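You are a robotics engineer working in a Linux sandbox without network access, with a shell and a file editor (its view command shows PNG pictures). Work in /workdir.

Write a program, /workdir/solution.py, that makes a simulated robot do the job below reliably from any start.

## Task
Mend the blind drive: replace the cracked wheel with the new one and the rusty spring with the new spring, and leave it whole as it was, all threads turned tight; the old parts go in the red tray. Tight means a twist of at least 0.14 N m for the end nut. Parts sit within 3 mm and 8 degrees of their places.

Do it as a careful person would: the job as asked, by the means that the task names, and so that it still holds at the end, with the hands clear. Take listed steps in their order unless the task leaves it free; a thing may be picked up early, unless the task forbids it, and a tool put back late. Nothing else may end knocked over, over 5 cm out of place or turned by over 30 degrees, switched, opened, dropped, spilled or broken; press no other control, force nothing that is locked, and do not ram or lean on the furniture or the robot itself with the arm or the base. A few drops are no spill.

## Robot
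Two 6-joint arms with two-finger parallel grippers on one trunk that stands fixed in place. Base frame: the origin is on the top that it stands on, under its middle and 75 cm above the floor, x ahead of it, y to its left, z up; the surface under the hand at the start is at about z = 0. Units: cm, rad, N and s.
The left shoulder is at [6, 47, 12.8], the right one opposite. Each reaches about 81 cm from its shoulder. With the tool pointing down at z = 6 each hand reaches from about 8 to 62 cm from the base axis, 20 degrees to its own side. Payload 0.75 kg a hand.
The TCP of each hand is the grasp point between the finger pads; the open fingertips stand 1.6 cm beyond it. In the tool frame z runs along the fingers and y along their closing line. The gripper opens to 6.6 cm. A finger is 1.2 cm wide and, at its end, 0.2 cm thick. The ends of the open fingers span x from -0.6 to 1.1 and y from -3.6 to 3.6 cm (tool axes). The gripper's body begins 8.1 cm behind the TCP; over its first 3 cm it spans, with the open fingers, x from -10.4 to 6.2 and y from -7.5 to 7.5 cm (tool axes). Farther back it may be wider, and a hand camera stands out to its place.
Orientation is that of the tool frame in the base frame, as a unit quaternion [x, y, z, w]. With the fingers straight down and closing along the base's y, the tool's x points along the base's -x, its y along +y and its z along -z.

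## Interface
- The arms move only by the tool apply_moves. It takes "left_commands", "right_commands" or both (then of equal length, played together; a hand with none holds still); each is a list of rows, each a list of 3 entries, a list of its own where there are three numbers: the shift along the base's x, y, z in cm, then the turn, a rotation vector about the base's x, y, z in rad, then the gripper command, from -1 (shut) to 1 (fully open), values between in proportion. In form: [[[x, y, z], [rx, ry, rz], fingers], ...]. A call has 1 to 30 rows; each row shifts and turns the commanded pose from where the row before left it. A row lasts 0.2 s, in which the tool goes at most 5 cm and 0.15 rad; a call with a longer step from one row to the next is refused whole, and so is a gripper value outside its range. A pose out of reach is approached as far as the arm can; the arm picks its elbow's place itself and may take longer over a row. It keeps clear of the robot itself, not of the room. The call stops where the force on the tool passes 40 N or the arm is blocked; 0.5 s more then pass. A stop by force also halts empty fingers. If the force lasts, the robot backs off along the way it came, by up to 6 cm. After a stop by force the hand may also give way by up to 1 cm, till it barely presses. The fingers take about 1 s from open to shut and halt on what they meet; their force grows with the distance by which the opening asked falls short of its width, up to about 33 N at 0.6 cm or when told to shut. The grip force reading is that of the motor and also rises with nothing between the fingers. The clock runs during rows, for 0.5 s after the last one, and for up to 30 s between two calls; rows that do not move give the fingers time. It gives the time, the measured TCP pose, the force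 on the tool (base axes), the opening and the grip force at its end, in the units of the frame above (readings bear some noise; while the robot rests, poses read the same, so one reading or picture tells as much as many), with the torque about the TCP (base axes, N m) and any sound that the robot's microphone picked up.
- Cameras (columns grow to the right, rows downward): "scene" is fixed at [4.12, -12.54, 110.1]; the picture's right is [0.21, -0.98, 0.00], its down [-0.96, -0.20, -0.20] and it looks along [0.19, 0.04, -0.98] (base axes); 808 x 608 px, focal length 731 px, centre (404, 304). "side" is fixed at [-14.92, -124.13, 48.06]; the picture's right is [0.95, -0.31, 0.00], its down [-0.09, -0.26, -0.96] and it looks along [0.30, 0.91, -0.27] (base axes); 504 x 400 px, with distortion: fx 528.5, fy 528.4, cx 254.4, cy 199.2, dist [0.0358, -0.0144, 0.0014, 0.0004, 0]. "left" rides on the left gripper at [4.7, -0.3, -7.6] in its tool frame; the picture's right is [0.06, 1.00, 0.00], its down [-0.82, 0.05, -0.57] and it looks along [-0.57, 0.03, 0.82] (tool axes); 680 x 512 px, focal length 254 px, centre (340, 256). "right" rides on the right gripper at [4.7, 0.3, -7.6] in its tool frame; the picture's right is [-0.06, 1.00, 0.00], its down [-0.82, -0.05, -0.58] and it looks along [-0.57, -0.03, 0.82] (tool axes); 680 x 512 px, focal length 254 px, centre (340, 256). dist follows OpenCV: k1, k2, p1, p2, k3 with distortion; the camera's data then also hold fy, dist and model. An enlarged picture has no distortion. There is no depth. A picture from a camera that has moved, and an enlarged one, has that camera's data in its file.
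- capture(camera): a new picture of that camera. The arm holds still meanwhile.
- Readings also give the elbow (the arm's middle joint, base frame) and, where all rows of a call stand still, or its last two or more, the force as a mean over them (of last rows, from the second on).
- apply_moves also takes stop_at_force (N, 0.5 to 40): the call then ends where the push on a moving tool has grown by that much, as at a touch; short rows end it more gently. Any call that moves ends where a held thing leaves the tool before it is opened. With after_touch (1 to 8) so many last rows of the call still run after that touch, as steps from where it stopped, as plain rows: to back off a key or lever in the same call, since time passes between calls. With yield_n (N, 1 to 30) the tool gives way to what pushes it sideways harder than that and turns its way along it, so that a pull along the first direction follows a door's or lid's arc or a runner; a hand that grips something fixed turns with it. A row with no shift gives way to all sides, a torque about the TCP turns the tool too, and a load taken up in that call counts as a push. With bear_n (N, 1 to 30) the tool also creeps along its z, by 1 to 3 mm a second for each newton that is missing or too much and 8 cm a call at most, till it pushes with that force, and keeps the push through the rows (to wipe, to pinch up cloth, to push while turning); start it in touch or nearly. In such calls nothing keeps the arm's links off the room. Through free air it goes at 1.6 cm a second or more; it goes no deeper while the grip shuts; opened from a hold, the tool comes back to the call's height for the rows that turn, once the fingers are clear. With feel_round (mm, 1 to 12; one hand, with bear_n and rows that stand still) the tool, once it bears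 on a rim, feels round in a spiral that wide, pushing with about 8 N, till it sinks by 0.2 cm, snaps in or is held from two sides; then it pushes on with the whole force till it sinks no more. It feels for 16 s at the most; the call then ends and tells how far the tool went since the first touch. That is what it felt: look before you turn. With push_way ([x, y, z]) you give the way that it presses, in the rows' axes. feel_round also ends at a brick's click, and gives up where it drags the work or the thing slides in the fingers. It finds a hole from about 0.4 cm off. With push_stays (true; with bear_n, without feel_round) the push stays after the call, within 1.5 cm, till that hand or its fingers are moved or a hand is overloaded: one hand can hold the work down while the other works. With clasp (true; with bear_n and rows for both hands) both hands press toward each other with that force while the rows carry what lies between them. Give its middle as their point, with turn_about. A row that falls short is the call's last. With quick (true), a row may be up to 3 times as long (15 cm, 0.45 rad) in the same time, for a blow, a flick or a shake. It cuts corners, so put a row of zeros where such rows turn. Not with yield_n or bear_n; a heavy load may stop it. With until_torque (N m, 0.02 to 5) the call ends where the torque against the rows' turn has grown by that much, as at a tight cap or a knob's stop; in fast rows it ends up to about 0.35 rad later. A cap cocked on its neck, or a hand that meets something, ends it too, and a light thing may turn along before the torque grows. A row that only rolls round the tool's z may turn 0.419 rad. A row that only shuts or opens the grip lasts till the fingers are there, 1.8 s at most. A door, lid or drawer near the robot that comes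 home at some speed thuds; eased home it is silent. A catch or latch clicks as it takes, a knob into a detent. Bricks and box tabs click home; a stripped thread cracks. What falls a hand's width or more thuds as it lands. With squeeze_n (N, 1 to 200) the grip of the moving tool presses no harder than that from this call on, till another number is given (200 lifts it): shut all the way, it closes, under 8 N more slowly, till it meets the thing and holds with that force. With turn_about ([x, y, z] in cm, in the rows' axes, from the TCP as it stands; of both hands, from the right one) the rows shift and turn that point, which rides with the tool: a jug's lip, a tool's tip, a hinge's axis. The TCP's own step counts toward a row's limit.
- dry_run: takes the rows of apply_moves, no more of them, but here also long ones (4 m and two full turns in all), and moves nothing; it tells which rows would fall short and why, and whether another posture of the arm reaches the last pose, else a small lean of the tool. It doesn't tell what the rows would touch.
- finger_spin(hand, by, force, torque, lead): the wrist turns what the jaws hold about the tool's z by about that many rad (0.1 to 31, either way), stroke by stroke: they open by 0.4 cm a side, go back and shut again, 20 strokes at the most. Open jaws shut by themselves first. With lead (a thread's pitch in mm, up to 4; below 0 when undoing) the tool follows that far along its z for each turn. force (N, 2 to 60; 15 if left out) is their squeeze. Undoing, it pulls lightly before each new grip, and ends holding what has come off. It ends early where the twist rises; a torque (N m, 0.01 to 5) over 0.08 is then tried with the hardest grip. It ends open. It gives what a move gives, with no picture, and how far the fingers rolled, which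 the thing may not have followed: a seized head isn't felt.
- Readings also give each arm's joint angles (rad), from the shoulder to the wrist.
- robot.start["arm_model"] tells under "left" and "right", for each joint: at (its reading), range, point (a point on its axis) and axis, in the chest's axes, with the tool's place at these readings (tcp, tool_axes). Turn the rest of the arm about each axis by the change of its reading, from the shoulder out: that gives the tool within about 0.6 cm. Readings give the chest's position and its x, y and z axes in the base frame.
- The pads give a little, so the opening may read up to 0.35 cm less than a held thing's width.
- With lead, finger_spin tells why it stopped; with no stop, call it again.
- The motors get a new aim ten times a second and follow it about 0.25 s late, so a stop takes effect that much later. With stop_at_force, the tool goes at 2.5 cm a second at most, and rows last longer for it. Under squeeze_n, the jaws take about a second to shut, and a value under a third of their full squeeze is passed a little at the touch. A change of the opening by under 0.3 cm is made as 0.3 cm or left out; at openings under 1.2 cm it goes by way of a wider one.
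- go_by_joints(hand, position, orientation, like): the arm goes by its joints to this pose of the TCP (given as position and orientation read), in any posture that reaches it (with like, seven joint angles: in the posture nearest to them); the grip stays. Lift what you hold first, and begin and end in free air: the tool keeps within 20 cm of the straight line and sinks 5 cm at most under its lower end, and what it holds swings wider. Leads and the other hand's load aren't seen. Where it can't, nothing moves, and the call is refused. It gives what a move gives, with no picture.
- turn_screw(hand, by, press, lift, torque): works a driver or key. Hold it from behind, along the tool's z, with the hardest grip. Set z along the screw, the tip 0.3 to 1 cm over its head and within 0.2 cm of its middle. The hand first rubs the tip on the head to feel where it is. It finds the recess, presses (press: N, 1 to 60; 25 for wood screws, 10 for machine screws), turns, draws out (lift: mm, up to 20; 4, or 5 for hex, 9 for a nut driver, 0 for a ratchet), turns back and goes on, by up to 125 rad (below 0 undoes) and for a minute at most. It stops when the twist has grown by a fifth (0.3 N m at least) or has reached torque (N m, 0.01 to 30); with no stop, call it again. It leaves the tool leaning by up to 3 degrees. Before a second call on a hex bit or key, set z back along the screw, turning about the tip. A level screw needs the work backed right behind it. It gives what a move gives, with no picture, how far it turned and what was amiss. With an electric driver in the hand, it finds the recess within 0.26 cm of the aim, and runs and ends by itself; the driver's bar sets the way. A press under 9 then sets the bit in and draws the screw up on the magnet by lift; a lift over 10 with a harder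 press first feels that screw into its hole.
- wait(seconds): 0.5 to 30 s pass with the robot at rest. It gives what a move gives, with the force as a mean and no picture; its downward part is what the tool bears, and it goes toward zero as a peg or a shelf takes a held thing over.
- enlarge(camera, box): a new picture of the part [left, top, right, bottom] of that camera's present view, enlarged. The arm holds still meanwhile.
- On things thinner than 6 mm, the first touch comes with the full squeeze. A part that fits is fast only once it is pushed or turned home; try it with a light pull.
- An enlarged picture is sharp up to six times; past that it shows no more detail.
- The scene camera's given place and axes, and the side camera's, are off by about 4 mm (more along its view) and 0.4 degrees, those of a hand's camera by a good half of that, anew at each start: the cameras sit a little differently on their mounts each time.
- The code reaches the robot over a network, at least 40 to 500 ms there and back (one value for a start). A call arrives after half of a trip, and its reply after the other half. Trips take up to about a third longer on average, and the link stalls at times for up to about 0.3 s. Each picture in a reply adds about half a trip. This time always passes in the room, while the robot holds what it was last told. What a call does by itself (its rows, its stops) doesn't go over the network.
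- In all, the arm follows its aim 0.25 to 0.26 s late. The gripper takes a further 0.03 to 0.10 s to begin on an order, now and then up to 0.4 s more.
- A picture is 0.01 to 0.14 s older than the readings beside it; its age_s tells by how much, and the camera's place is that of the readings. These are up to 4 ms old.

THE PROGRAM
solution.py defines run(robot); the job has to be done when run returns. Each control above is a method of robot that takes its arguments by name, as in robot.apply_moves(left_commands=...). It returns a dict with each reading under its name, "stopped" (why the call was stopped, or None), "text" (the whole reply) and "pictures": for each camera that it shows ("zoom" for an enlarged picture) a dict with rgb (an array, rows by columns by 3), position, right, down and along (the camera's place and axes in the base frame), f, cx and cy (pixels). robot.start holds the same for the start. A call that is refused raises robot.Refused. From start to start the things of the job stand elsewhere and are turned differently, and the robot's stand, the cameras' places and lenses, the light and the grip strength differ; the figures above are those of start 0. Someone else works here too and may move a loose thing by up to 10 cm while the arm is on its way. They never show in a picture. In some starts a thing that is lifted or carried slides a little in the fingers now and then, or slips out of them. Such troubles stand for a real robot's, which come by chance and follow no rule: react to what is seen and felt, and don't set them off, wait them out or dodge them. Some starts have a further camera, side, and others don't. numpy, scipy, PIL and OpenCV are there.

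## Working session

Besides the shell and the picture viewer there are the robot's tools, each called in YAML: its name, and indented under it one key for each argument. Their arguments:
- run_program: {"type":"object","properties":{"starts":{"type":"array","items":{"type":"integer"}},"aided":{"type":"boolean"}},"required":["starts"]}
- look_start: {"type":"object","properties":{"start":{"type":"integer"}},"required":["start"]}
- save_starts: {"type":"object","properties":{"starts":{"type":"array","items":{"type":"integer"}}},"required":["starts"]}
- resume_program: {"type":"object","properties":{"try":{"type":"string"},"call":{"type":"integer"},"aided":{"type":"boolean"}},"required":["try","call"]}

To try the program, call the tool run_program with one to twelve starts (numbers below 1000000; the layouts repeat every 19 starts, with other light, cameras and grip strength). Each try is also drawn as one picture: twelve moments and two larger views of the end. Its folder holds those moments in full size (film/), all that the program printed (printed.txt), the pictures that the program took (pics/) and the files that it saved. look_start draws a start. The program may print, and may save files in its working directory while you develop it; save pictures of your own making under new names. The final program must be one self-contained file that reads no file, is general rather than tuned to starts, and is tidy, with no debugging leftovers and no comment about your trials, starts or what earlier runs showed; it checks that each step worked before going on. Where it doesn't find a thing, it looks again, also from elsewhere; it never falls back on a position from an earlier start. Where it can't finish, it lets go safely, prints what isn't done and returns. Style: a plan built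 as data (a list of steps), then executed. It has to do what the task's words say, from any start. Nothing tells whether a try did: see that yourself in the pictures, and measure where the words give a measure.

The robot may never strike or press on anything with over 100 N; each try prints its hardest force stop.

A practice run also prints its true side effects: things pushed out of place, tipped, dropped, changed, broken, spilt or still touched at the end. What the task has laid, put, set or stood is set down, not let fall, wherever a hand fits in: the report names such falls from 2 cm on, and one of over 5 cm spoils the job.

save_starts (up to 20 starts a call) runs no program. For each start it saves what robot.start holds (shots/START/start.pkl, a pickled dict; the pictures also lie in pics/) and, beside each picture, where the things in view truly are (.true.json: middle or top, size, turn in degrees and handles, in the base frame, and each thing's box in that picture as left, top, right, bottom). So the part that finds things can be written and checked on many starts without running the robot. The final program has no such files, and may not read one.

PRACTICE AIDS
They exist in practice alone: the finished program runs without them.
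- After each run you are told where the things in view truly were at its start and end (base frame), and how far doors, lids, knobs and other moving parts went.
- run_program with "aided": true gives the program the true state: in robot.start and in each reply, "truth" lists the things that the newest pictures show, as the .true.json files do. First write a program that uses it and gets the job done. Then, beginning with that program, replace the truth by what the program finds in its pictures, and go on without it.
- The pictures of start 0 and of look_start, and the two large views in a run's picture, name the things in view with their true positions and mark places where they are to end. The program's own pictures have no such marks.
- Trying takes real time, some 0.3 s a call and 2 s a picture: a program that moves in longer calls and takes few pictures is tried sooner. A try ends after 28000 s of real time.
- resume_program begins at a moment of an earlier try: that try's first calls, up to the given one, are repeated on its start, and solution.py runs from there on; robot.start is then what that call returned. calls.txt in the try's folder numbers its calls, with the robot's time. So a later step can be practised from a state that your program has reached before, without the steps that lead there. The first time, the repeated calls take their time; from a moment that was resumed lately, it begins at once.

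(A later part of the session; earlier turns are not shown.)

View /workdir/tmp/a.png

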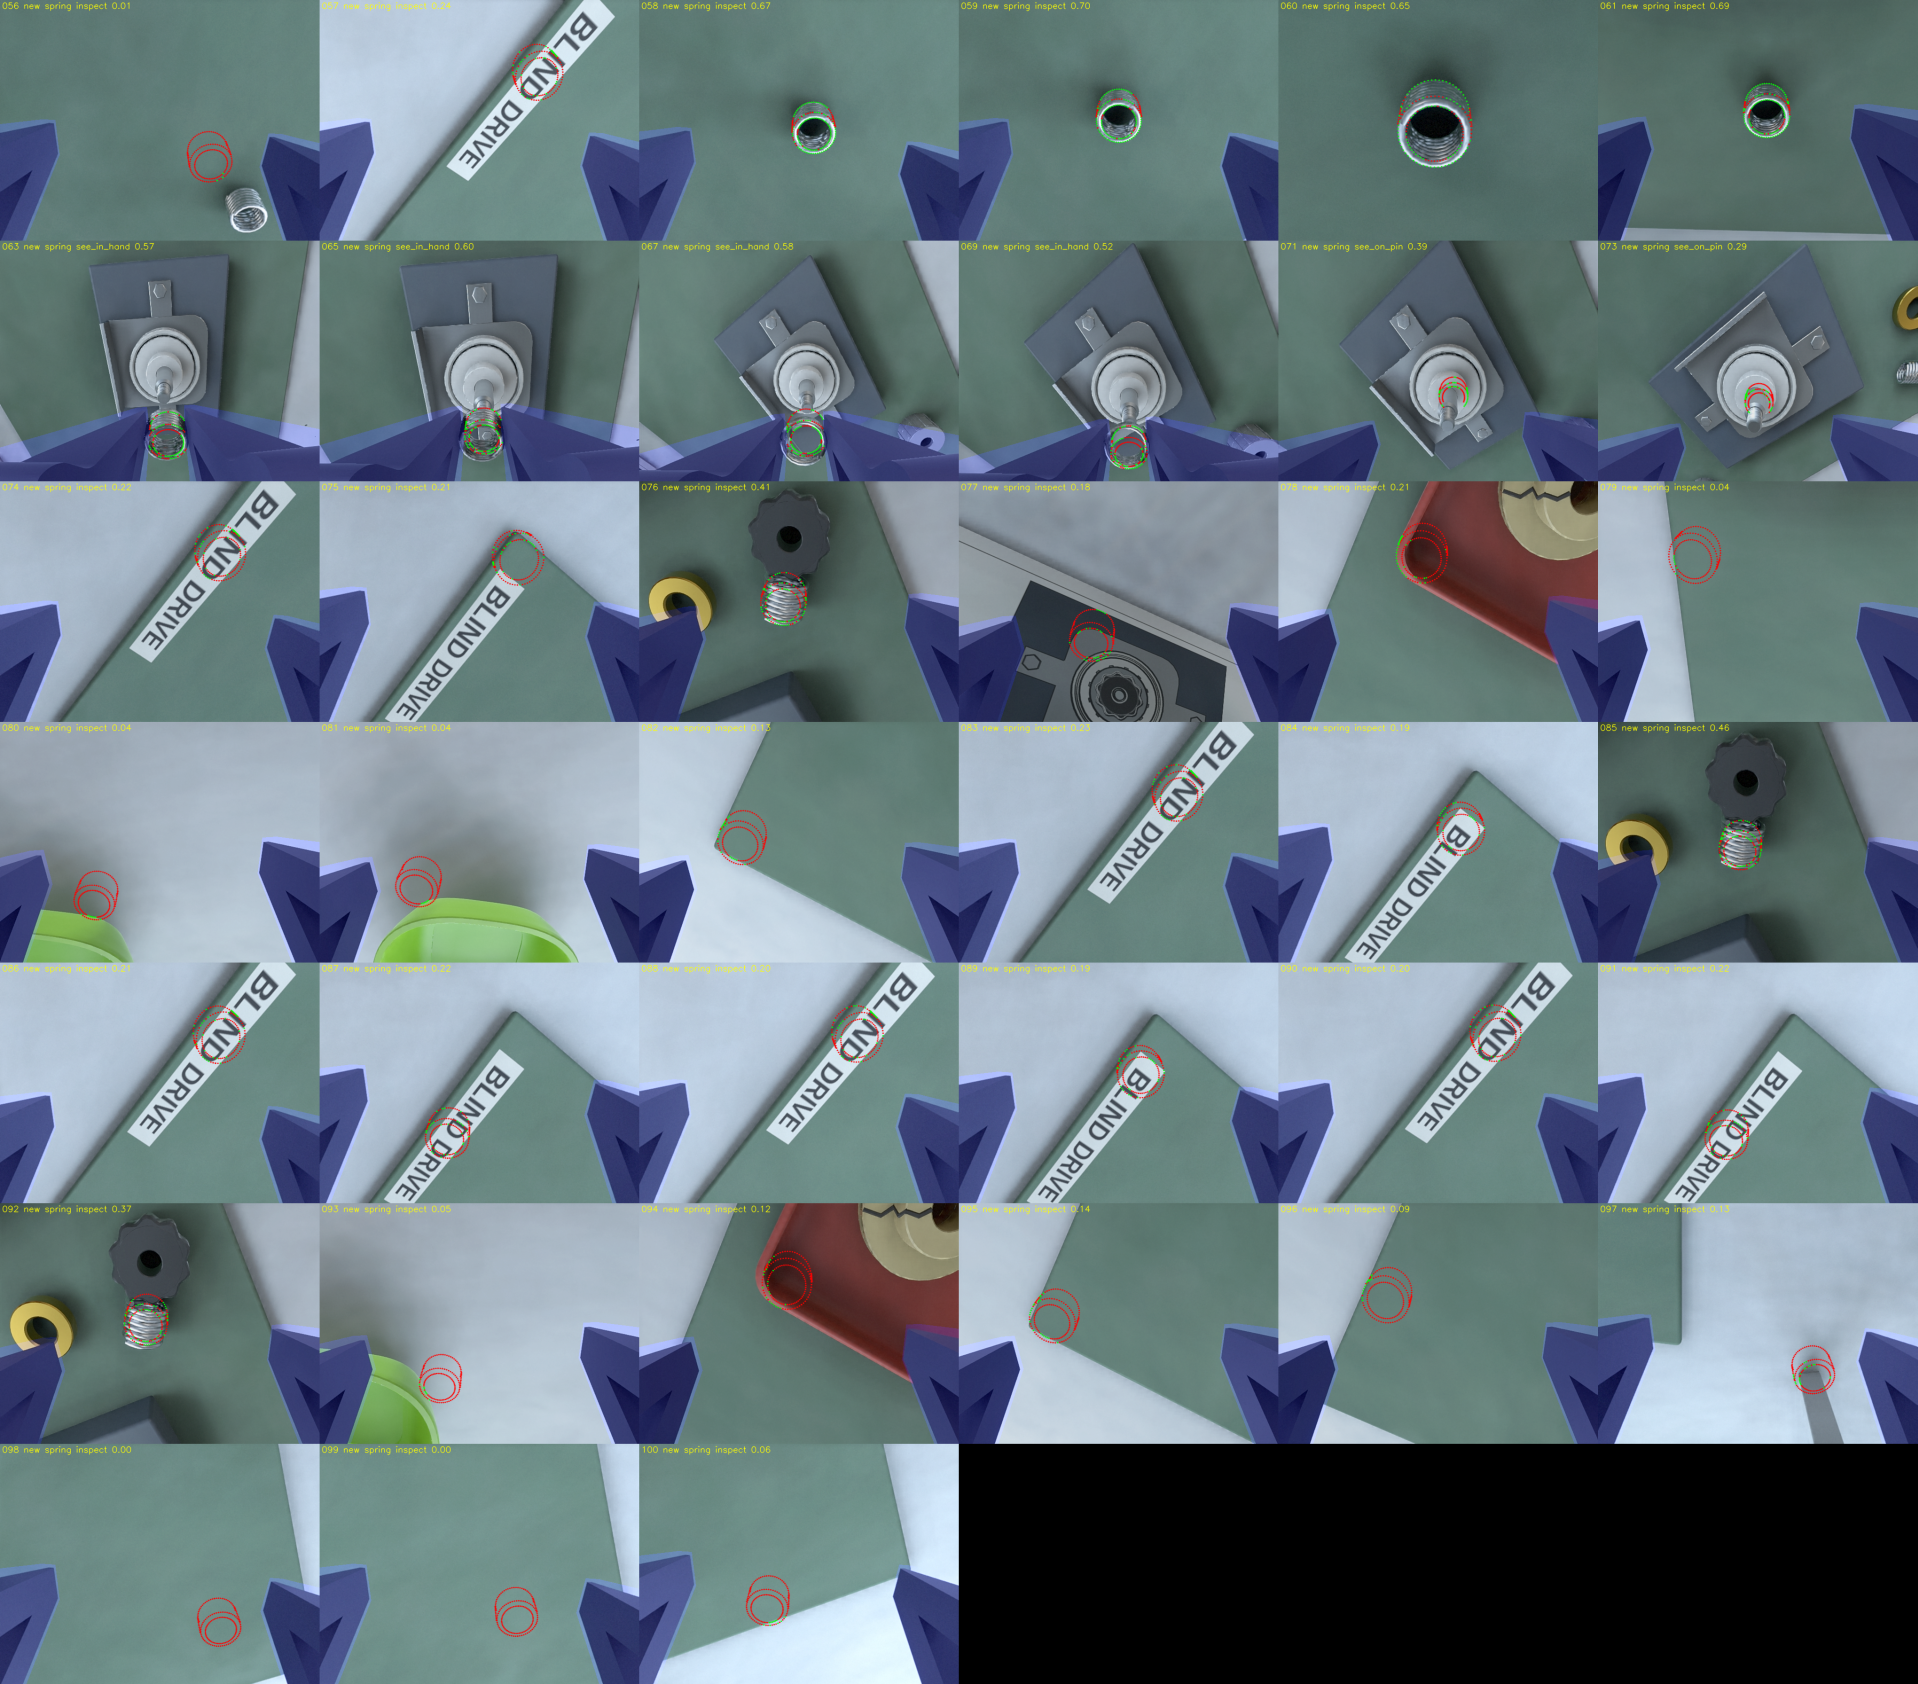

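```bash
cd /workdir && ls && wc -l src/*.py && cat src/a_geo.py src/b_vis.py
```

```text
arm.py
blk.py
build.py
dev.py
devkit.py
ed.py
ex1.py
ex2.py
ex3.py
ex4.py
ex5.py
ex6.py
fake.py
fake0.py
kin.py
lib.py
mont.py
old
pics
runs
shots
show.py
solution.py
src
start0
tmp
vis.py
  139 src/a_geo.py
  215 src/b_vis.py
   84 src/c_block.py
   81 src/d_parts.py
  274 src/e_arm.py
  289 src/f_bench.py
  283 src/g_work.py
   31 src/h_plan.py
 1396 total
"""Mend the blind drive: strip the pin, bin the old wheel and spring, rebuild it with the new ones.

Lengths are in cm and angles in rad. Poses are 4 x 4 matrices. The origin of a part is the
middle of its underside; that of the block is where the pin's axis meets the mat.
"""
from dataclasses import dataclass
from itertools import product

import cv2
import numpy as np
from numpy.linalg import inv, norm
from scipy.spatial import cKDTree
from scipy.spatial.transform import Rotation


# ---------------------------------------------------------------- geometry

def rot(vector):
    return Rotation.from_rotvec(vector).as_matrix()


def rotvec(matrix):
    return Rotation.from_matrix(matrix).as_rotvec()


def pose(turn=np.eye(3), place=(0, 0, 0)):
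    result = np.eye(4)
    result[:3, :3], result[:3, 3] = turn, place
    return result


def shift(x=0.0, y=0.0, z=0.0):
    return pose(place=(x, y, z))


def spin(angle):
    return pose(rot([0, 0, angle]))


def apply(frame, points):
    return np.asarray(points, float) @ frame[:3, :3].T + frame[:3, 3]


def unit(vectors):
    return vectors / (norm(vectors, axis=-1, keepdims=True) + 1e-12)


def gap(to, start):
    """Shift and turn, in the common axes, that lead from one pose to another."""
    return np.r_[to[:3, 3] - start[:3, 3], rotvec(to[:3, :3] @ start[:3, :3].T)]


def nudged(frame, step):
    """The frame after a shift and turn in its own axes."""
    return frame @ pose(rot(step[3:]), step[:3])


def step_between(start, to):
    change = inv(start) @ to
    return np.r_[change[:3, 3], rotvec(change[:3, :3])]


def between(start, to, share):
    step = gap(to, start) * share
    return pose(rot(step[3:]) @ start[:3, :3], start[:3, 3] + step[:3])


def pointing_down(place, yaw):
    """Tool pose with the fingers down; at yaw 0 the hand camera is on the robot's side."""
    return pose(rot([0, 0, yaw]) @ rot([0, np.pi, 0]), place)


def tilt_of(frame):
    return np.arccos(np.clip(frame[2, 2], -1, 1))


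def lean_of(hand):
    return np.pi - tilt_of(hand)


def upright(frame):
    """The frame stood straight, with its place and its turn about the vertical kept."""
    return shift(*frame[:3, 3]) @ spin(np.arctan2(frame[1, 0] - frame[0, 1], frame[0, 0] + frame[1, 1]))


def corners(low, high):
    return np.array(list(product(*zip(low, high))), float)


def grid(xs, ys):
    return np.stack(np.meshgrid(xs, ys, [0.0], indexing='ij'), -1)[:, :, 0]


def kalman(state, cover, slope, surprise, noise):
    gain = cover @ slope.T @ inv(slope @ cover @ slope.T + noise)
    cover = cover - gain @ slope @ cover
    return state + gain @ surprise, (cover + cover.T) / 2


class Chain:
    """Kinematics of one arm. On either side, a growing last angle turns a lowered hand anticlockwise."""
    JOINTS = [0, 1, 3, 4, 5, 6]

    def __init__(self, start, side):
        model = start['arm_model'][side]
        chest = pose(np.array(start['chest axes']).T, start['chest position'])
        tool_axes = Rotation.from_matrix(np.array(model['tool_axes']).T).as_matrix()
        self.tool = chest @ pose(tool_axes, model['tcp'])
        self.points = apply(chest, model['point'])[self.JOINTS]
        axes = unit(np.array(model['axis'])[self.JOINTS] @ chest[:3, :3].T)
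        self.signs = np.r_[np.ones(5), -np.sign(axes[5] @ self.tool[:3, 2])]
        self.axes, self.rest = axes * self.signs[:, None], self.joints_of(model['at'])

    def joints_of(self, readings):
        return np.array(readings)[self.JOINTS] * self.signs

    def forward(self, joints):
        """The tool's pose and its Jacobian."""
        frame, axes, points = np.eye(4), [], []
        turns = rot(self.axes * (joints - self.rest)[:, None])
        for axis, point, turn in zip(self.axes, self.points, turns):
            axes.append(frame[:3, :3] @ axis)
            points.append(apply(frame, point))
            frame = frame @ pose(turn, point - turn @ point)
        frame = frame @ self.tool
        return frame, np.hstack([np.cross(axes, frame[:3, 3] - np.array(points)), axes]).T

    def place(self, joints):
        return self.forward(joints)[0]

    def solve(self, goal, joints):
        for _ in range(40):
            frame, jacobian = self.forward(joints)
            miss = gap(goal, frame)
            if abs(miss).max() < 1e-5:
                break
            step = np.linalg.lstsq(jacobian, miss, rcond=None)[0]
            joints = joints + step * min(1, 0.3 / abs(step).max())
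        return joints
# ---------------------------------------------------------------- fitting outlines to pictures
# An outline is a function of the eye's place that gives the visible edge points of a thing,
# one a row: the point and the edge's direction, in the thing's own frame.

FEWEST_POINTS = 25


def line(start, end, step=0.25, trim=0.15):
    start, end = np.array(start, float), np.array(end, float)
    length = norm(end - start)
    shares = np.linspace(trim / length, 1 - trim / length, max(int(length / step), 2))[:, None]
    return np.hstack([start + shares * (end - start), 0 * shares + (end - start) / length])


def arc(radius, z, middle=(0, 0), start=0.0, sweep=2 * np.pi, count=48):
    angle = start + (np.arange(count) + 0.5) / count * sweep
    cos, sin = np.cos(angle), np.sin(angle)
    return np.stack([middle[0] + radius * cos, middle[1] + radius * sin, z + 0 * cos, -sin, cos, 0 * cos], 1)


def lobes(radius, z, depth, count=10):
    angle = (np.arange(120) + 0.5) / 120 * 2 * np.pi
    out = np.stack([np.cos(angle), np.sin(angle), 0 * angle], 1)
    reach, slope = radius + depth * np.cos(count * angle), -count * depth * np.sin(count * angle)
    along = slope[:, None] * out + reach[:, None] * np.cross([0, 0, 1], out)
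    return np.hstack([reach[:, None] * out + [0, 0, z], unit(along)])


def flanks(eye, radius, low, high):
    """The two lines along which a cylinder stands out against the ground."""
    away = np.hypot(*eye[:2])
    if away < 1.15 * radius:
        return np.zeros((0, 6))
    angles = np.arctan2(eye[1], eye[0]) + np.arccos(radius / away) * np.array([-1, 1])
    feet = radius * np.stack([np.cos(angles), np.sin(angles)], 1)
    return np.vstack([line((*foot, low), (*foot, high), 0.15, 0.1) for foot in feet])


def behind_box(eye, points, low, high):
    ray = points - eye + 1e-9
    a, b = (np.array(low) - eye) / ray, (np.array(high) - eye) / ray
    return np.maximum(np.minimum(a, b).max(1), 0) < np.minimum(np.maximum(a, b).min(1), 1)


def behind_tube(eye, points, radius, low, high, bore=0.0):
    ray = points - eye + 1e-9
    square, along = (ray[:, :2] ** 2).sum(1), ray[:, :2] @ eye[:2]

    def crossings(r):
        half = np.sqrt(np.maximum(along ** 2 - square * (eye[:2] @ eye[:2] - r * r), 0))
        return (-along - half) / square, (-along + half) / square

    a, b = (low + 0.02 - eye[2]) / ray[:, 2], (high - 0.02 - eye[2]) / ray[:, 2]
    enter, leave = crossings(radius - 0.02)
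    enter = np.maximum(np.maximum(enter, np.minimum(a, b)), 0)
    leave = np.minimum(np.minimum(leave, np.maximum(a, b)), 1)
    hidden = enter < leave
    if bore:
        bore_enter, bore_leave = crossings(bore + 0.02)
        hidden &= (bore_enter > enter) | (bore_leave < leave)
    return hidden


def colour_dot(a, b):
    """Product of two colour gradients that counts a change of hue more than one of brightness."""
    return (a * b).mean(-1) + 3 * ((a * b).mean(-1) - a.mean(-1) * b.mean(-1))


@dataclass
class Fit:
    pose: np.ndarray
    support: float = 0.0            # share of the outline that lies on edges
    count: int = 0                  # its points that do
    weight: np.ndarray = None       # information on the pose, in the thing's axes


class Picture:
    """An image with its camera's pose and a mask of the pixels that are open to view."""

    def __init__(self, rgb, focal, centre, camera, mask=None):
        self.rgb, self.focal, self.centre, self.camera = rgb, focal, np.array(centre, float), camera
        self.size = np.array(rgb.shape[1::-1])
        self.tone = cv2.GaussianBlur(np.sqrt(rgb.astype(np.float32) + 4) * 16, (0, 0), 0.7)
        self.open = np.ones(rgb.shape[:2], np.uint8) if mask is None else mask

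    @classmethod
    def of(cls, shot):
        axes = Rotation.from_matrix(np.array([shot['right'], shot['down'], shot['along']]).T).as_matrix()
        return cls(shot['rgb'], float(shot['f']), (shot['cx'] - 0.5, shot['cy'] - 0.5), pose(axes, shot['position']))

    def without(self, *bodies):
        """The picture less what these bodies, given by their corners, cover."""
        mask = self.open.copy()
        for body in bodies:
            cv2.fillConvexPoly(mask, cv2.convexHull(self.project(body).astype(np.int32)), 0)
        return Picture(self.rgb, self.focal, self.centre, self.camera, mask)

    def coarser(self, detail, place):
        """The picture shrunk to about so many pixels a cm at a place."""
        factor = self.focal / norm(place - self.camera[:3, 3]) / detail
        if factor < 1.2:
            return self
        rgb, mask = (cv2.resize(image, None, fx=1 / factor, fy=1 / factor, interpolation=cv2.INTER_AREA)
                     for image in (self.rgb, self.open))
        return Picture(rgb, self.focal / factor, (self.centre + 0.5) / factor - 0.5, self.camera, mask)

    def project(self, points):
        seen = (points - self.camera[:3, 3]) @ self.camera[:3, :3]
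        return self.centre + self.focal * seen[..., :2] / np.maximum(seen[..., 2:], 0.1)

    def sample(self, image, pixels):
        grid = pixels.astype(np.float32).reshape(len(pixels), -1, 2)
        values = cv2.remap(image, grid[..., 0], grid[..., 1], cv2.INTER_LINEAR, borderMode=cv2.BORDER_REPLICATE)
        return values.reshape(pixels.shape[:-1] + image.shape[2:])

    def shows(self, pixels):
        inside = ((pixels > 3) & (pixels < self.size - 4)).all(-1)
        return inside & (self.sample(self.open, pixels) > 0)

    def colours(self, points):
        """The colours at points, and which of these are in view."""
        pixels = self.project(points)
        return self.sample(self.rgb, pixels).astype(np.float32), self.shows(pixels)

    def eye(self, frame):
        return apply(inv(frame), self.camera[:3, 3])

    def trace(self, outline, frame):
        """Points of an outline that are in view, with their pixels and the edge normals there."""
        edges = outline(self.eye(frame))
        points = apply(frame, edges[:, :3])
        pixels = self.project(points)
        along = unit(self.project(points + 1e-3 * edges[:, 3:] @ frame[:3, :3].T) - pixels)
        seen = self.shows(pixels) if len(edges) else np.zeros(0, bool)
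        return edges[seen, :3], pixels[seen], along[seen, ::-1] * [-1, 1]

    def edges_across(self, pixels, normals, reach):
        """Offsets and strengths of the edges met along each normal."""
        steps, sideways = np.arange(-reach - 2, reach + 3.0), np.arange(-2, 3.0)
        grid = (pixels[:, None, None] + steps[:, None, None] * normals[:, None, None]
                + sideways[:, None] * (normals[:, ::-1] * [1, -1])[:, None, None])
        profile = self.sample(self.tone, grid).mean(2)
        slope = (profile[:, 2:] - profile[:, :-2]) / 2
        strength = np.sqrt(np.maximum(colour_dot(slope, slope), 0))
        before, here, after = strength[:, :-2], strength[:, 1:-1], strength[:, 2:]
        peak = (here > before) & (here >= after) & (here > 1.2)
        offset = steps[2:-2] + 0.5 * (before - after) / np.minimum(before - 2 * here + after, -1e-6)
        return offset * peak, here * peak

    def fit(self, outline, guess, reaches, spread):
        """Pull an outline onto the edges, searching less far (in pixels) in each round."""
        frame, prior = guess, np.diag(1 / np.array(spread, float) ** 2)
        for reach in reaches:
            points, pixels, normals = self.trace(outline, frame)
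            if len(points) < FEWEST_POINTS:
                return Fit(frame)
            offsets, strengths = self.edges_across(pixels, normals, reach + 1)
            view = inv(self.camera) @ frame
            seen = apply(view, points)
            pull = np.c_[normals, -(normals * seen[:, :2]).sum(1) / seen[:, 2]] * self.focal / seen[:, 2:]
            pull = pull @ view[:3, :3]
            slope = np.hstack([pull, np.cross(points, pull)])
            rows, step = np.arange(len(points)), np.zeros(6)
            for sigma in np.maximum(reach * np.array([0.7, 0.6, 0.5, 0.4, 0.35, 0.3]), 0.8):
                near = np.exp(-0.5 * ((offsets - (slope @ step)[:, None]) / sigma) ** 2)
                best = (np.sqrt(np.minimum(strengths, 25)) * near).argmax(1)
                offset, strength = offsets[rows, best], strengths[rows, best]
                miss = offset - slope @ step
                trust = strength / (strength + 3) / (1 + (miss / (0.6 * sigma)) ** 2) / max(sigma, 1) ** 2 / 2
                weight = slope.T @ (slope * trust[:, None]) + prior
                step = np.linalg.solve(weight, slope.T @ (trust * offset) + prior @ step_between(frame, guess))
            frame = nudged(frame, step)
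        good = (strength > 1.5) & (abs(offset - slope @ step) < 1.0)
        return Fit(frame, good.mean(), good.sum(), weight)

    def edge_field(self):
        """Edge direction at each pixel as a doubled-angle vector, so that the contrast's sign drops out."""
        gx, gy = (cv2.Sobel(self.tone, cv2.CV_32F, *order) / 8 for order in ((1, 0), (0, 1)))
        xx, yy, xy = colour_dot(gx, gx), colour_dot(gy, gy), colour_dot(gx, gy)
        return cv2.GaussianBlur(np.dstack([xx - yy, 2 * xy]) * (self.open / (xx + yy + 9))[..., None], (0, 0), 1.2)

    def slide(self, outline, guesses, reach):
        """Slide each guess in its own plane, by about reach cm at most; the best matches come first."""
        field, matches = self.edge_field(), []
        for frame in guesses:
            points, pixels, normals = self.trace(outline, frame)
            if len(points) < FEWEST_POINTS:
                continue
            view = inv(self.camera) @ frame
            middle = apply(view, points.mean(0))
            span = int(reach * self.focal / max(middle[2], 5)) + 1
            corner = np.floor(pixels.min(0)).astype(int)
            cells = np.round(pixels - corner).astype(int)
            stencil = np.zeros((*(cells.max(0)[::-1] + 1), 2), np.float32)
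            doubled = np.c_[normals[:, 0] ** 2 - normals[:, 1] ** 2, 2 * normals.prod(1)]
            np.add.at(stencil, (cells[:, 1], cells[:, 0]), doubled)
            window = cv2.warpAffine(field, np.float32([[1, 0, span - corner[0]], [0, 1, span - corner[1]]]),
                                    (stencil.shape[1] + 2 * span, stencil.shape[0] + 2 * span))
            scores = cv2.matchTemplate(window, stencil, cv2.TM_CCORR)
            row, column = np.unravel_index(scores.argmax(), scores.shape)
            ray = middle + np.array([column - span, row - span, 0]) * middle[2] / self.focal
            moved = ray * (view[:3, 2] @ middle) / (view[:3, 2] @ ray) - middle
            matches.append((scores.max(), self.camera @ shift(*moved) @ view))
        return [frame for _, frame in sorted(matches, key=lambda match: -match[0])]

    def search(self, outline, guesses, reach, spread, count):
        """The best fits of an outline within reach of the guesses, the best first."""
        starts = self.slide(outline, guesses, reach)[:count]
        return sorted((self.fit(outline, start, (6, 4, 3, 2), spread) for start in starts), key=lambda fit: -fit.count)

    def lock(self, outline, guesses, reach, spread, details):
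        """The best fit, found at the first of two details (pixels a cm) and refined at the second."""
        coarse, fine = (self.coarser(detail, guesses[0][:3, 3]) for detail in details)
        fits = coarse.search(outline, guesses, reach, spread, 5)
        return fine.fit(outline, fits[0].pose, (5, 4, 3, 2), spread) if fits else Fit(guesses[0])
```

```bash
cd /workdir && cat src/c_block.py src/d_parts.py
```

```text
# ---------------------------------------------------------------- shapes

MAT = 0.6                           # thickness of the mat
PIN_TOP = 10.28
FINGER_END = 1.63                   # how far the fingertips stand beyond the TCP
FULL_OPENING = 6.6


def guard_outline(_eye):
    return np.vstack([arc(2.844, 3.914, count=120), arc(2.5, 3.914, count=120)])


def plate_edges():
    """Edges of the steel bracket on the block and of the chain guard."""
    edges = [line((-2.2, -3.594, 2.46), (2.2, -3.594, 2.46), 0.2), guard_outline(None)[::3]]
    edges += [line((-3.6, y, 4.458), (3.6, y, 4.458)) for y in (4.125, 4.389)]
    for side in (-1, 1):
        x = 3.587 * side
        edges += [line((x, -2.2, 2.46), (x, -0.9, 2.46), 0.15), line((x, 0.9, 2.46), (x, 4.1, 2.46), 0.2),
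                  line((x, 4.125, 2.6), (x, 4.125, 4.5), 0.2),
                  arc(1.444, 2.46, (2.143 * side, -2.15), (side - 3) * np.pi / 4, np.pi / 2, 10),
                  line((5.776 * side, -0.8, 2.428), (5.776 * side, 0.8, 2.428), 0.12)]
        edges += [line((3.7 * side, y, 2.428), (5.72 * side, y, 2.428), 0.15) for y in (-0.795, 0.795)]
    return np.vstack(edges + [arc(0.304, PIN_TOP, count=20)])


def block_outline(tubes):
    """Outline of the block, less what the tubes (radius, low, high) on its pin hide."""
    fixed, half, height, rounding = plate_edges(), (7.0, 5.0), 2.19, 0.254

    def outline(eye):
        edges = [fixed]
        for axis in (0, 1):
            for side in (-1, 1):
                outside = side * eye[axis] > half[axis]
                middle = np.array([half[axis] - rounding, rounding if outside else height - rounding])
                out, z = middle + rounding * unit(np.array([side * eye[axis], eye[2]]) - middle)[::-1] * [1, -1]
                ends = [(side * out, end, z) if axis == 0 else (end, side * out, z)
                        for end in (0.4 - half[1 - axis], half[1 - axis] - 0.4)]
                edges.append(line(*ends, 0.4))
        edges = np.vstack(edges)
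        points = edges[:, :3]
        hidden = behind_box(eye, points, (-3.57, 4.2, 2.2), (3.57, 4.35, 4.37))
        for tube in [(2.75, 2.5, 3.9, 2.65), (0.55, 2.5, 8.7), *tubes]:
            hidden |= behind_tube(eye, points, *tube)
        return edges[~hidden]

    return outline


BLOCK_BODIES = [corners((-7, -5, 0), (7, 5, 2.5)), corners((-3.6, -3, 2), (3.6, 4.4, 4.5)),
                corners((-1.8, -1.8, 4), (1.8, 1.8, PIN_TOP))]
BLOCK_POINTS = np.vstack([grid(np.linspace(-7, 7, 11), np.linspace(-5, 5, 8)).reshape(-1, 3) + [0, 0, 2.4],
                          line((-3.6, 4.3, 4.5), (3.6, 4.3, 4.5), 1)[:, :3], arc(2.85, 4, count=12)[:, :3],
                          *[arc(1.5, z, count=8)[:, :3] for z in (6, 8, PIN_TOP)]])
TRAY_HALF, TRAY_FLOOR, TRAY_RIM = np.array([6.5, 5.0]), 0.4, 2.2
TRAY_POINTS = np.array([point for point in grid(*np.linspace(0.3 - TRAY_HALF, TRAY_HALF - 0.3, 11).T).reshape(-1, 3)
                        if (abs(point[:2]) > TRAY_HALF - 0.4).any()]) + [0, 0, TRAY_RIM]
TRUNK_POINTS = np.vstack([arc(5.5 if z < 12 else 2.5, z, count=16)[:, :3] for z in range(2, 40, 2)])

# Sharp edges of the open finger on the tool's +y side, and the corners of its whole body.
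FINGER_EDGES = [((0.83, 3.3, 1.628), (-0.116, 3.3, 1.632), 0.08), ((-0.116, 3.3, 1.632), (-1.204, 3.295, -4.8), 0.25),
                ((0.458, 3.308, -0.521), (-0.557, 3.312, -5.76), 0.25),
                ((0.458, 3.308, -0.521), (1.599, 3.298, -4.69), 0.25),
                ((0.934, 3.598, 1.3), (2.356, 4.793, -4.2), 0.25)]
FINGER_BODY = np.array([(0.95, 3.25, 1.72), (-0.2, 3.25, 1.72), (0.95, 3.65, 1.72), (-1.3, 3.25, -4.8),
                        (2.5, 3.25, -4.2), (2.5, 5.0, -4.2), (-1.3, 7.0, -4.8), (2.5, 7.0, -4.8)])


def finger_outline(_eye):
    return np.vstack([line(np.multiply(start, mirror), np.multiply(end, mirror), step)
                      for mirror in ((1, 1, 1), (1, -1, 1)) for start, end, step in FINGER_EDGES])


def finger_bodies(opening):
    body = FINGER_BODY - [0, (FULL_OPENING - opening) / 2, 0]
    return [body, body * [1, -1, 1]]


def gripper_boxes(opening):
    """Boxes, by their opposite corners in the tool's frame, that hold the fingers and the gripper's body."""
    slices = [(-0.7, 1.3, 1.0, 0.3, FINGER_END), (-0.9, 1.8, 2.0, -1.5, 0.3), (-1.3, 2.5, 4.0, -8.1, -1.5)]
    return [((back, -opening / 2 - side, root), (front, opening / 2 + side, end))
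            for back, front, side, root, end in slices] + [((-10.4, -7.5, -20), (6.2, 7.5, -8.1))]
@dataclass(frozen=True)
class Shape:
    """A round part. All heights but the seat's are above its underside."""
    rings: tuple                    # sharp edges: radius, height and, if lobed, the lobes' depth
    tubes: tuple                    # solids: radius, low, high, bore
    width: float                    # between the fingers
    tip: float                      # height of the fingertips when it is held
    seat: float                     # height of its underside on the pin
    smooth: bool = True             # its walls have straight flanks
    coiled: bool = False            # its many like edges hide its tilt, so it is taken to stand straight
    run: float = 0.0                # how far it rises from its seat till it is off its thread

    @property
    def radius(self):
        return max(ring[0] for ring in self.rings)

    @property
    def height(self):
        return max(tube[2] for tube in self.tubes)

    @property
    def lobed(self):
        return any(len(ring) > 2 for ring in self.rings)

    @property
    def hold(self):
        """Height of the TCP when it is held."""
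        return self.tip + FINGER_END

    @property
    def landing(self):
        """Height at which it comes to rest when it is slid down the pin."""
        return self.seat + self.run

    def grasp(self, lean):
        """The hand's pose on it, leaning about the fingers' closing line."""
        pivot = shift(z=self.tip + 0.3 + 0.6 * abs(lean))
        return pivot @ pose(rot([0, lean, 0])) @ pointing_down((0, 0, FINGER_END - 0.3), 0)

    def rims(self, margin=0.0):
        return np.vstack([arc(self.radius + margin, z, count=12)[:, :3] for z in (-margin, self.height + margin)])

    def tubes_at(self, z):
        return [(radius, low + z, high + z, bore) for radius, low, high, bore in self.tubes]

    def outline(self, others=()):
        """Its outline, less what it hides of itself and what other tubes on its axis hide."""
        rings = [arc(*ring, count=60) if len(ring) == 2 else lobes(*ring) for ring in self.rings]

        def outline(eye):
            sides = [flanks(eye, radius + 0.02, low, high) for radius, low, high, _ in self.tubes if self.smooth]
            edges = np.vstack(rings + sides)
            hidden = np.any([behind_tube(eye, edges[:, :3], *tube) for tube in [*self.tubes, *others]], 0)
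            return edges[~hidden]

        return outline

    def skin(self, eye):
        """Points on the wall that faces the eye and on the top."""
        radius, low, high, bore = self.tubes[-1]
        facing = np.arctan2(eye[1], eye[0]) - 1
        walls = [arc(radius, z, start=facing, sweep=2, count=12) for z in np.linspace(low, high, 6)[1:-1]]
        return np.vstack(walls + [arc((radius + bore) / 2, high, count=24)])[:, :3]


WHEEL = Shape(((1.347, 2.6), (0.633, 2.6), (2.397, 1.0), (2.396, 0.054), (1.396, 1.135)),
              ((2.38, 0, 1, 0), (1.33, 1, 2.6, 0.63)), width=2.7, tip=1.35, seat=2.8)
SPRING = Shape(((0.877, 1.58), (0.677, 1.67), (0.882, 0.26)), ((0.88, 0.1, 1.6, 0.7),),
               width=1.7, tip=0.5, seat=5.35, coiled=True)
ADAPTER = Shape(((1.768, 3.5), (0.647, 3.5), (1.809, -0.02)), ((1.76, 0, 3.5, 0.65),),
                width=3.5, tip=2.0, seat=4.12, smooth=False)
COLLAR = Shape(((1.254, 0.9), (1.299, 0.823), (0.706, 0.89), (0.626, 0.805), (1.298, 0.03), (0.625, 0.07)),
               ((1.28, 0.06, 0.82, 0.64),), width=2.5, tip=0.2, seat=7.64)
NUT = Shape(((0.429, 1.4), (1.313, 1.415, 0.075), (1.408, 0.085, 0.08)), ((1.25, 0, 1.4, 0.43),),
            width=2.7, tip=0.15, seat=8.62, smooth=False, run=0.76)
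BARE_PIN = [(0.6, 0, 8.4, 0), (0.42, 8.4, PIN_TOP, 0), (2.85, 2.5, 3.95, 2.5)]

# Name, shape, whether it is brown or yellow, whether it is on the pin at first; from the bottom up.
PARTS = [('cracked wheel', WHEEL, True, True), ('new wheel', WHEEL, False, False),
         ('rusty spring', SPRING, True, True), ('new spring', SPRING, False, False),
         ('tube adapter', ADAPTER, False, True), ('brass collar', COLLAR, True, True), ('end nut', NUT, False, True)]
```

```bash
cd /workdir && cat src/e_arm.py
```

```text
# ---------------------------------------------------------------- one arm

CRUISE = 16.5                       # height of the TCP at which any held part clears the pin
ROLL_LIMIT = 2.95
WRIST = np.array([0, 0, 20.0])      # from the TCP of a lowered hand to its wrist
REACH, NEAREST = 58.8, 18.5         # of the wrist from the shoulder, and from the shoulder's axis
INWARD_LIMIT = 1.33                 # how far the shoulder turns toward the trunk
LEEWAY = 1.2                        # how far the arm can go beyond what is planned with


class Trouble(Exception):
    """A step did not work out."""


class Arm:
    """Moves a hand to true poses in spite of soft, sticking joints and offset readings.

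    Each joint rests below its aim by a sag and follows it only outside a band of friction.
    Both are learnt on the way, and every aim is set ahead by them.
    """

    def __init__(self, robot, side):
        self.robot, self.side = robot, side
        self.chain = Chain(robot.start, side)
        self.shoulder = self.chain.points[1]
        self.inward = -np.sign(self.shoulder[1])
        self.offsets = np.zeros(6)                  # true joint angles less the read ones
        self.sag = np.array([0, -17, -8, 0, -2, 0]) * 1e-3
        self.band = np.array([6, 10.5, 8, 2, 2, 5]) * 1e-3
        self.play_cover = np.diag(np.array([1, 5, 4, 2, 3, 2, 1.5, 2.5, 2, 1, 1, 2]) * 1e-3) ** 2
        self.aim = None                             # commanded joint angles, while they are known
        self.asked = FULL_OPENING                   # commanded opening
        self.load = None                            # the part in the fingers
        self.note(robot.start)
        picture = Picture.of(robot.start['pictures'][side])
        self.lens = picture.focal, picture.centre + 0.5, picture.size
        self.told_mount = inv(picture.camera) @ self.hand
        fingers = picture.lock(finger_outline, [self.hand @ shift(z=z) for z in (-0.4, 0, 0.4)], 0.8,
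                               (0.5, 0.5, 0.5, 0.004, 0.004, 0.004), (30, 30))
        self.mount = inv(picture.camera) @ (fingers.pose if fingers.support > 0.6 else self.hand)

    def note(self, reply):
        reading = {key[len(self.side) + 1:]: value for key, value in reply.items() if key.startswith(self.side + '_')}
        read = pose(Rotation.from_quat(reading['orientation']).as_matrix(), reading['position'])
        self.joints = self.chain.solve(read, self.chain.joints_of(reading['joint angles']))
        self.opening, self.elbow = reading['opening'], np.array(reading['elbow'])
        self.twist = read[:3, 2] @ reading['wrist_torque']
        return reply

    @property
    def hand(self):
        return self.chain.place(self.joints + self.offsets)

    @property
    def camera(self):
        return self.hand @ inv(self.mount)

    def bodies(self):
        """Corners of boxes round the arm's links and its gripper."""
        cube = corners((-4, -4, -4), (4, 4, 4))
        pivots = [self.shoulder, self.elbow, apply(self.hand, -WRIST)]
        links = [np.vstack([start + cube, end + cube]) for start, end in zip(pivots, pivots[1:])]
        return links + [apply(self.hand, corners(*box)) for box in gripper_boxes(self.opening)]

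    def bearing(self, wrists):
        """Distance from the shoulder's axis and inward angle of wrist places, each with its limit."""
        x, y, z = np.moveaxis(wrists - self.shoulder, -1, 0)
        radius = np.hypot(x, y)
        return (radius, np.sqrt(np.maximum(REACH ** 2 - z ** 2, 0)),
                np.arctan2(self.inward * y, x), INWARD_LIMIT + self.offsets[0] - LEEWAY / radius)

    def spare(self, wrists):
        """How far these places of the wrist lie within the arm's range."""
        radius, reach, angle, limit = self.bearing(wrists)
        return np.min([reach - radius, radius - NEAREST, (limit - angle) * radius], 0)

    def raised(self, hand, height, margin=0.0):
        """A hand pose at another height, drawn sideways into the arm's range."""
        hand = shift(z=height - hand[2, 3]) @ hand
        wrist = apply(hand, -WRIST)
        radius, reach, angle, limit = self.bearing(wrist)
        radius = np.clip(radius, NEAREST, reach - margin)
        return shift(*(self.polar(radius, min(angle, limit)) - wrist)[:2]) @ hand

    def polar(self, radius, angle, height=0.0):
        return np.r_[self.shoulder[:2] + radius * np.array([np.cos(angle), self.inward * np.sin(angle)]), height]

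    def facing(self, place, roll=0.0):
        """The lowered hand at a place, with its wrist rolled this far."""
        away = place - self.shoulder
        return pointing_down(place, np.arctan2(away[1], away[0]) + roll)

    def joints_for(self, goal, near):
        """Read joint angles that truly give the goal, the wrist's roll kept within its range."""
        change = goal[:3, :3].T @ self.chain.place(near + self.offsets)[:3, :3]
        unroll = np.arctan2(change[1, 0] - change[0, 1], change[0, 0] + change[1, 1])
        joints = self.chain.solve(goal @ spin(unroll), near + self.offsets) - self.offsets
        joints[5] = np.clip((joints[5] + unroll + np.pi) % (2 * np.pi) - np.pi, -ROLL_LIMIT, ROLL_LIMIT)
        return joints

    def take_charge(self):
        """If the arm's aim is not known, give it an absolute one from which rows can be reckoned."""
        if self.aim is None:
            goal = self.chain.place(self.joints + self.sag)
            self.note(self.robot.go_by_joints(hand=self.side, position=goal[:3, 3].tolist(),
                                              orientation=Rotation.from_matrix(goal[:3, :3]).as_quat().tolist()))
            self.aim = self.chain.solve(goal, self.joints)

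    def play(self, steps, **options):
        """Play shifts and turns as rows. Gives the reason if they were stopped, and then the aim is not known."""
        aim, self.aim = self.aim, None
        grip = min(2 * self.asked / FULL_OPENING - 1, 1)
        rows = [[step[:3], step[3:], grip] for step in np.round(steps, 6).tolist()]
        for first in range(0, len(rows), 30):
            reply = self.note(self.robot.apply_moves(**{self.side + '_commands': rows[first:first + 30]}, **options))
            if reply['stopped']:
                return reply['stopped']
        self.aim = aim

    def steps_to(self, aims, turn_a_row=0.145):
        """Shifts and turns that take the aim through sets of joint angles."""
        frames = [self.chain.place(self.aim)]
        for aim in aims:
            way = self.chain.forward(aim)[1] @ (aim - self.aim)
            count = int(max(norm(way[:3]) / 4.5, norm(way[3:]) / turn_a_row)) + 1
            frames += [self.chain.place(joints) for joints in np.linspace(self.aim, aim, count + 1)[1:]]
            self.aim = aim
        return [gap(to, start) for start, to in zip(frames, frames[1:])]

    def move(self, *goals, pace=3.0, free=True):
        """Go through the goals in straight lines, by about pace cm a row. Not free: in touch with something."""
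        self.take_charge()
        start = joints = self.joints
        push = np.clip(self.aim - joints - self.sag, -self.band, self.band)
        run, aims = np.zeros(6), []
        for goal in goals:
            if self.spare(apply(goal, -WRIST)) < -LEEWAY:
                raise Trouble(f'the {self.side} arm does not reach so far')
            first, last = joints, self.joints_for(goal, joints)
            ends = [self.chain.place(np.r_[(end + self.offsets)[:5], 0]) for end in (first, last)]
            way = gap(*ends)
            count = int(1.3 * max(norm(way[:3]) / pace, norm(way[3:]) / 0.11, abs(last - first)[5] / 0.11)) + 1
            for share in np.arange(1, count + 1) / count:
                share -= 0.05 * np.sin(2 * np.pi * share)
                ahead = self.chain.solve(between(*ends, share), np.r_[(joints + self.offsets)[:5], 0]) - self.offsets
                ahead[5] = first[5] + (last - first)[5] * share
                step, joints = ahead - joints, ahead
                run = np.where(run * step > 0, run + step, step)
                push = np.clip(push + 10 * step, -self.band, self.band)
                aims.append(joints + self.sag + push)
        stopped = self.play(self.steps_to(aims + aims[-1:]))
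        if stopped or norm(self.hand[:3, 3] - goals[-1][:3, 3]) > 2:
            self.aim = None
            raise Trouble(f"the {self.side} arm was stopped: {stopped or 'it fell short'}")
        if free:
            self.learn_play(start, push, run)

    def learn_play(self, start, push, run):
        travel = norm((self.joints - start)[1:3])
        self.play_cover += np.diag(np.r_[np.array([0, 1, 1, 0, 0.3, 0]) * 0.015 * travel + 0.0007, [0.0003] * 6]) ** 2
        way, lag = np.sign(push), self.aim - self.joints
        surprise = lag - self.sag - way * self.band
        went = (abs(run) > 0.01) | ((self.joints - start) * way > 0.0015) | (surprise * way > 0)
        slid = went & (abs(push) >= self.band)
        if slid.any():
            spread = inv(self.chain.forward(self.joints)[1]) * [0.02, 0.02, 0.02, 0.003, 0.003, 0.003]
            noise = (spread @ spread.T + 0.0007 ** 2 * np.eye(6))[slid][:, slid]
            play, self.play_cover = kalman(np.r_[self.sag, self.band], self.play_cover,
                                           np.hstack([np.eye(6), np.diag(way)])[slid], surprise[slid], noise)
            self.sag, self.band = play[:6], np.clip(play[6:], 0.0005, 0.03)
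        self.sag = np.clip(self.sag, lag - self.band - 0.003, lag + self.band + 0.003)

    def travel(self, goal):
        """Go to a pose, by way of the cruising height unless it is near."""
        way = gap(goal, self.hand)
        far = norm(way[:2]) > 2 or norm(way[3:]) > 0.6
        low_ends = [end for end in (self.hand, goal) if far and end[2, 3] < CRUISE - 0.3]
        self.move(*[self.raised(end, CRUISE) for end in low_ends], goal)

    def approach(self, goal, heights):
        """Come down on a pose in ever shorter stages, each of which corrects the last."""
        stages = [shift(z=height) @ goal for height in heights]
        for stage in stages:
            self.move(stage, pace=0.8)
        for _ in range(3):
            if norm((stages[-1] - self.hand)[:3, 3] * [1, 1, 0.6]) > 0.11:
                self.move(stages[-1])

    def touch_down(self, goal, depth):
        """Go down from a pose, by so much at most, till the hand is held up. Tells whether it was."""
        for below in np.arange(0, depth + 0.6, 0.3):
            self.move(shift(z=-below) @ goal, pace=0.5, free=False)
            if self.hand[2, 3] > goal[2, 3] - below + 0.33:
                self.ease()
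                return True
        return False

    def ease(self):
        """Stop pushing: aim at where the arm is."""
        self.take_charge()
        self.play(self.steps_to([self.joints + self.sag]))

    def roll(self, angle, rise=0.0, turn_a_row=0.4, **options):
        """Roll the wrist while rising. Tells whether that was stopped."""
        self.take_charge()
        end = self.chain.solve(shift(z=rise) @ self.chain.place(self.aim), self.aim) + [0, 0, 0, 0, 0, angle]
        return bool(self.play(self.steps_to([end, end], turn_a_row), **options))

    def set_fingers(self, opening, **options):
        """Open to so many cm; 0 shuts."""
        self.asked = opening
        self.play(np.zeros((2, 6)), **options)

    def look(self, points=None):
        """A picture from the hand's camera, enlarged to just show the points if any are given."""
        if points is None:
            picture = Picture.of(self.robot.capture(camera=self.side)['pictures'][self.side])
        else:
            box = enlarged_box(apply(inv(self.camera), points), *self.lens)
            picture = Picture.of(self.robot.enlarge(camera=self.side, box=box)['pictures']['zoom'])
        self.joints = self.chain.solve(picture.camera @ self.told_mount, self.joints)
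        picture.camera = self.camera
        return picture.without(*[apply(self.hand, body) for body in finger_bodies(self.opening)])

    def past_load(self, picture):
        """The picture less what the held part covers."""
        return picture.without(apply(self.hand @ self.load.pose, self.load.shape.rims(0.1))) if self.load else picture


def enlarged_box(points, focal, centre, size, margin=10):
    """The part of a camera's view that holds points given in its frame."""
    pixels = centre + focal * points[:, :2] / np.maximum(points[:, 2:], 1)
    low, high = np.clip(pixels.min(0) - margin, 0, size), np.clip(pixels.max(0) + margin, 0, size)
    half = np.maximum((high - low) / 2, size / 12)
    middle = np.clip((low + high) / 2, half, size - half)
    return [int(value) for value in np.r_[middle - half, middle + half]]


class Calibration:
    """Keeps the block's pose, the joint offsets and the camera mounts in step with all views of the block."""

    def __init__(self, arms):
        self.arms, self.block = arms, None
        offsets, mount = np.radians([1.5, 1.5, 1.5, 4, 4, 3]), [0.04, 0.04, 0.05, 0.005, 0.005, 0.005]
        self.cover = np.diag(np.r_[0, 0, 0, np.tile(np.r_[offsets, mount], len(arms))] ** 2)
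        self.last_joints = {arm.side: arm.joints for arm in arms}

    def doubt_block(self, distance, angle):
        self.cover[:3, :3] += np.diag([distance, distance, angle]) ** 2

    def update(self, arm, fit):
        first = 3 + 12 * self.arms.index(arm)
        own, seen = np.r_[0:3, first:first + 12], inv(arm.camera) @ fit.pose
        travel = norm((arm.joints - self.last_joints[arm.side])[:5])
        self.last_joints[arm.side] = arm.joints
        self.cover[own[3:9], own[3:9]] += (0.0005 + 0.008 * travel) ** 2

        def varied(change):
            block = shift(*change[:2]) @ self.block @ spin(change[2])
            return block, arm.offsets + change[3:9], nudged(arm.mount, change[9:])

        def miss(change):
            block, offsets, mount = varied(change)
            return step_between(mount @ inv(arm.chain.place(arm.joints + offsets)) @ block, seen)

        noise = 4 * inv(fit.weight) + np.diag([0.01, 0.01, 0.02, 0.001, 0.001, 0.001]) ** 2
        change = np.zeros(len(self.cover))
        for _ in range(3):
            left, slope = miss(change[own]), np.zeros((6, len(change)))
            slope[:, own] = np.array([left - miss(change[own] + 1e-4 * axis) for axis in np.eye(15)]).T / 1e-4
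            change, cover = kalman(0 * change, self.cover, slope, left + slope @ change, noise)
        self.cover, self.block = cover, varied(change[own])[0]
        for each, step in zip(self.arms, change[3:].reshape(-1, 12)):
            each.offsets, each.mount = each.offsets + step[:6], nudged(each.mount, step[6:])
```

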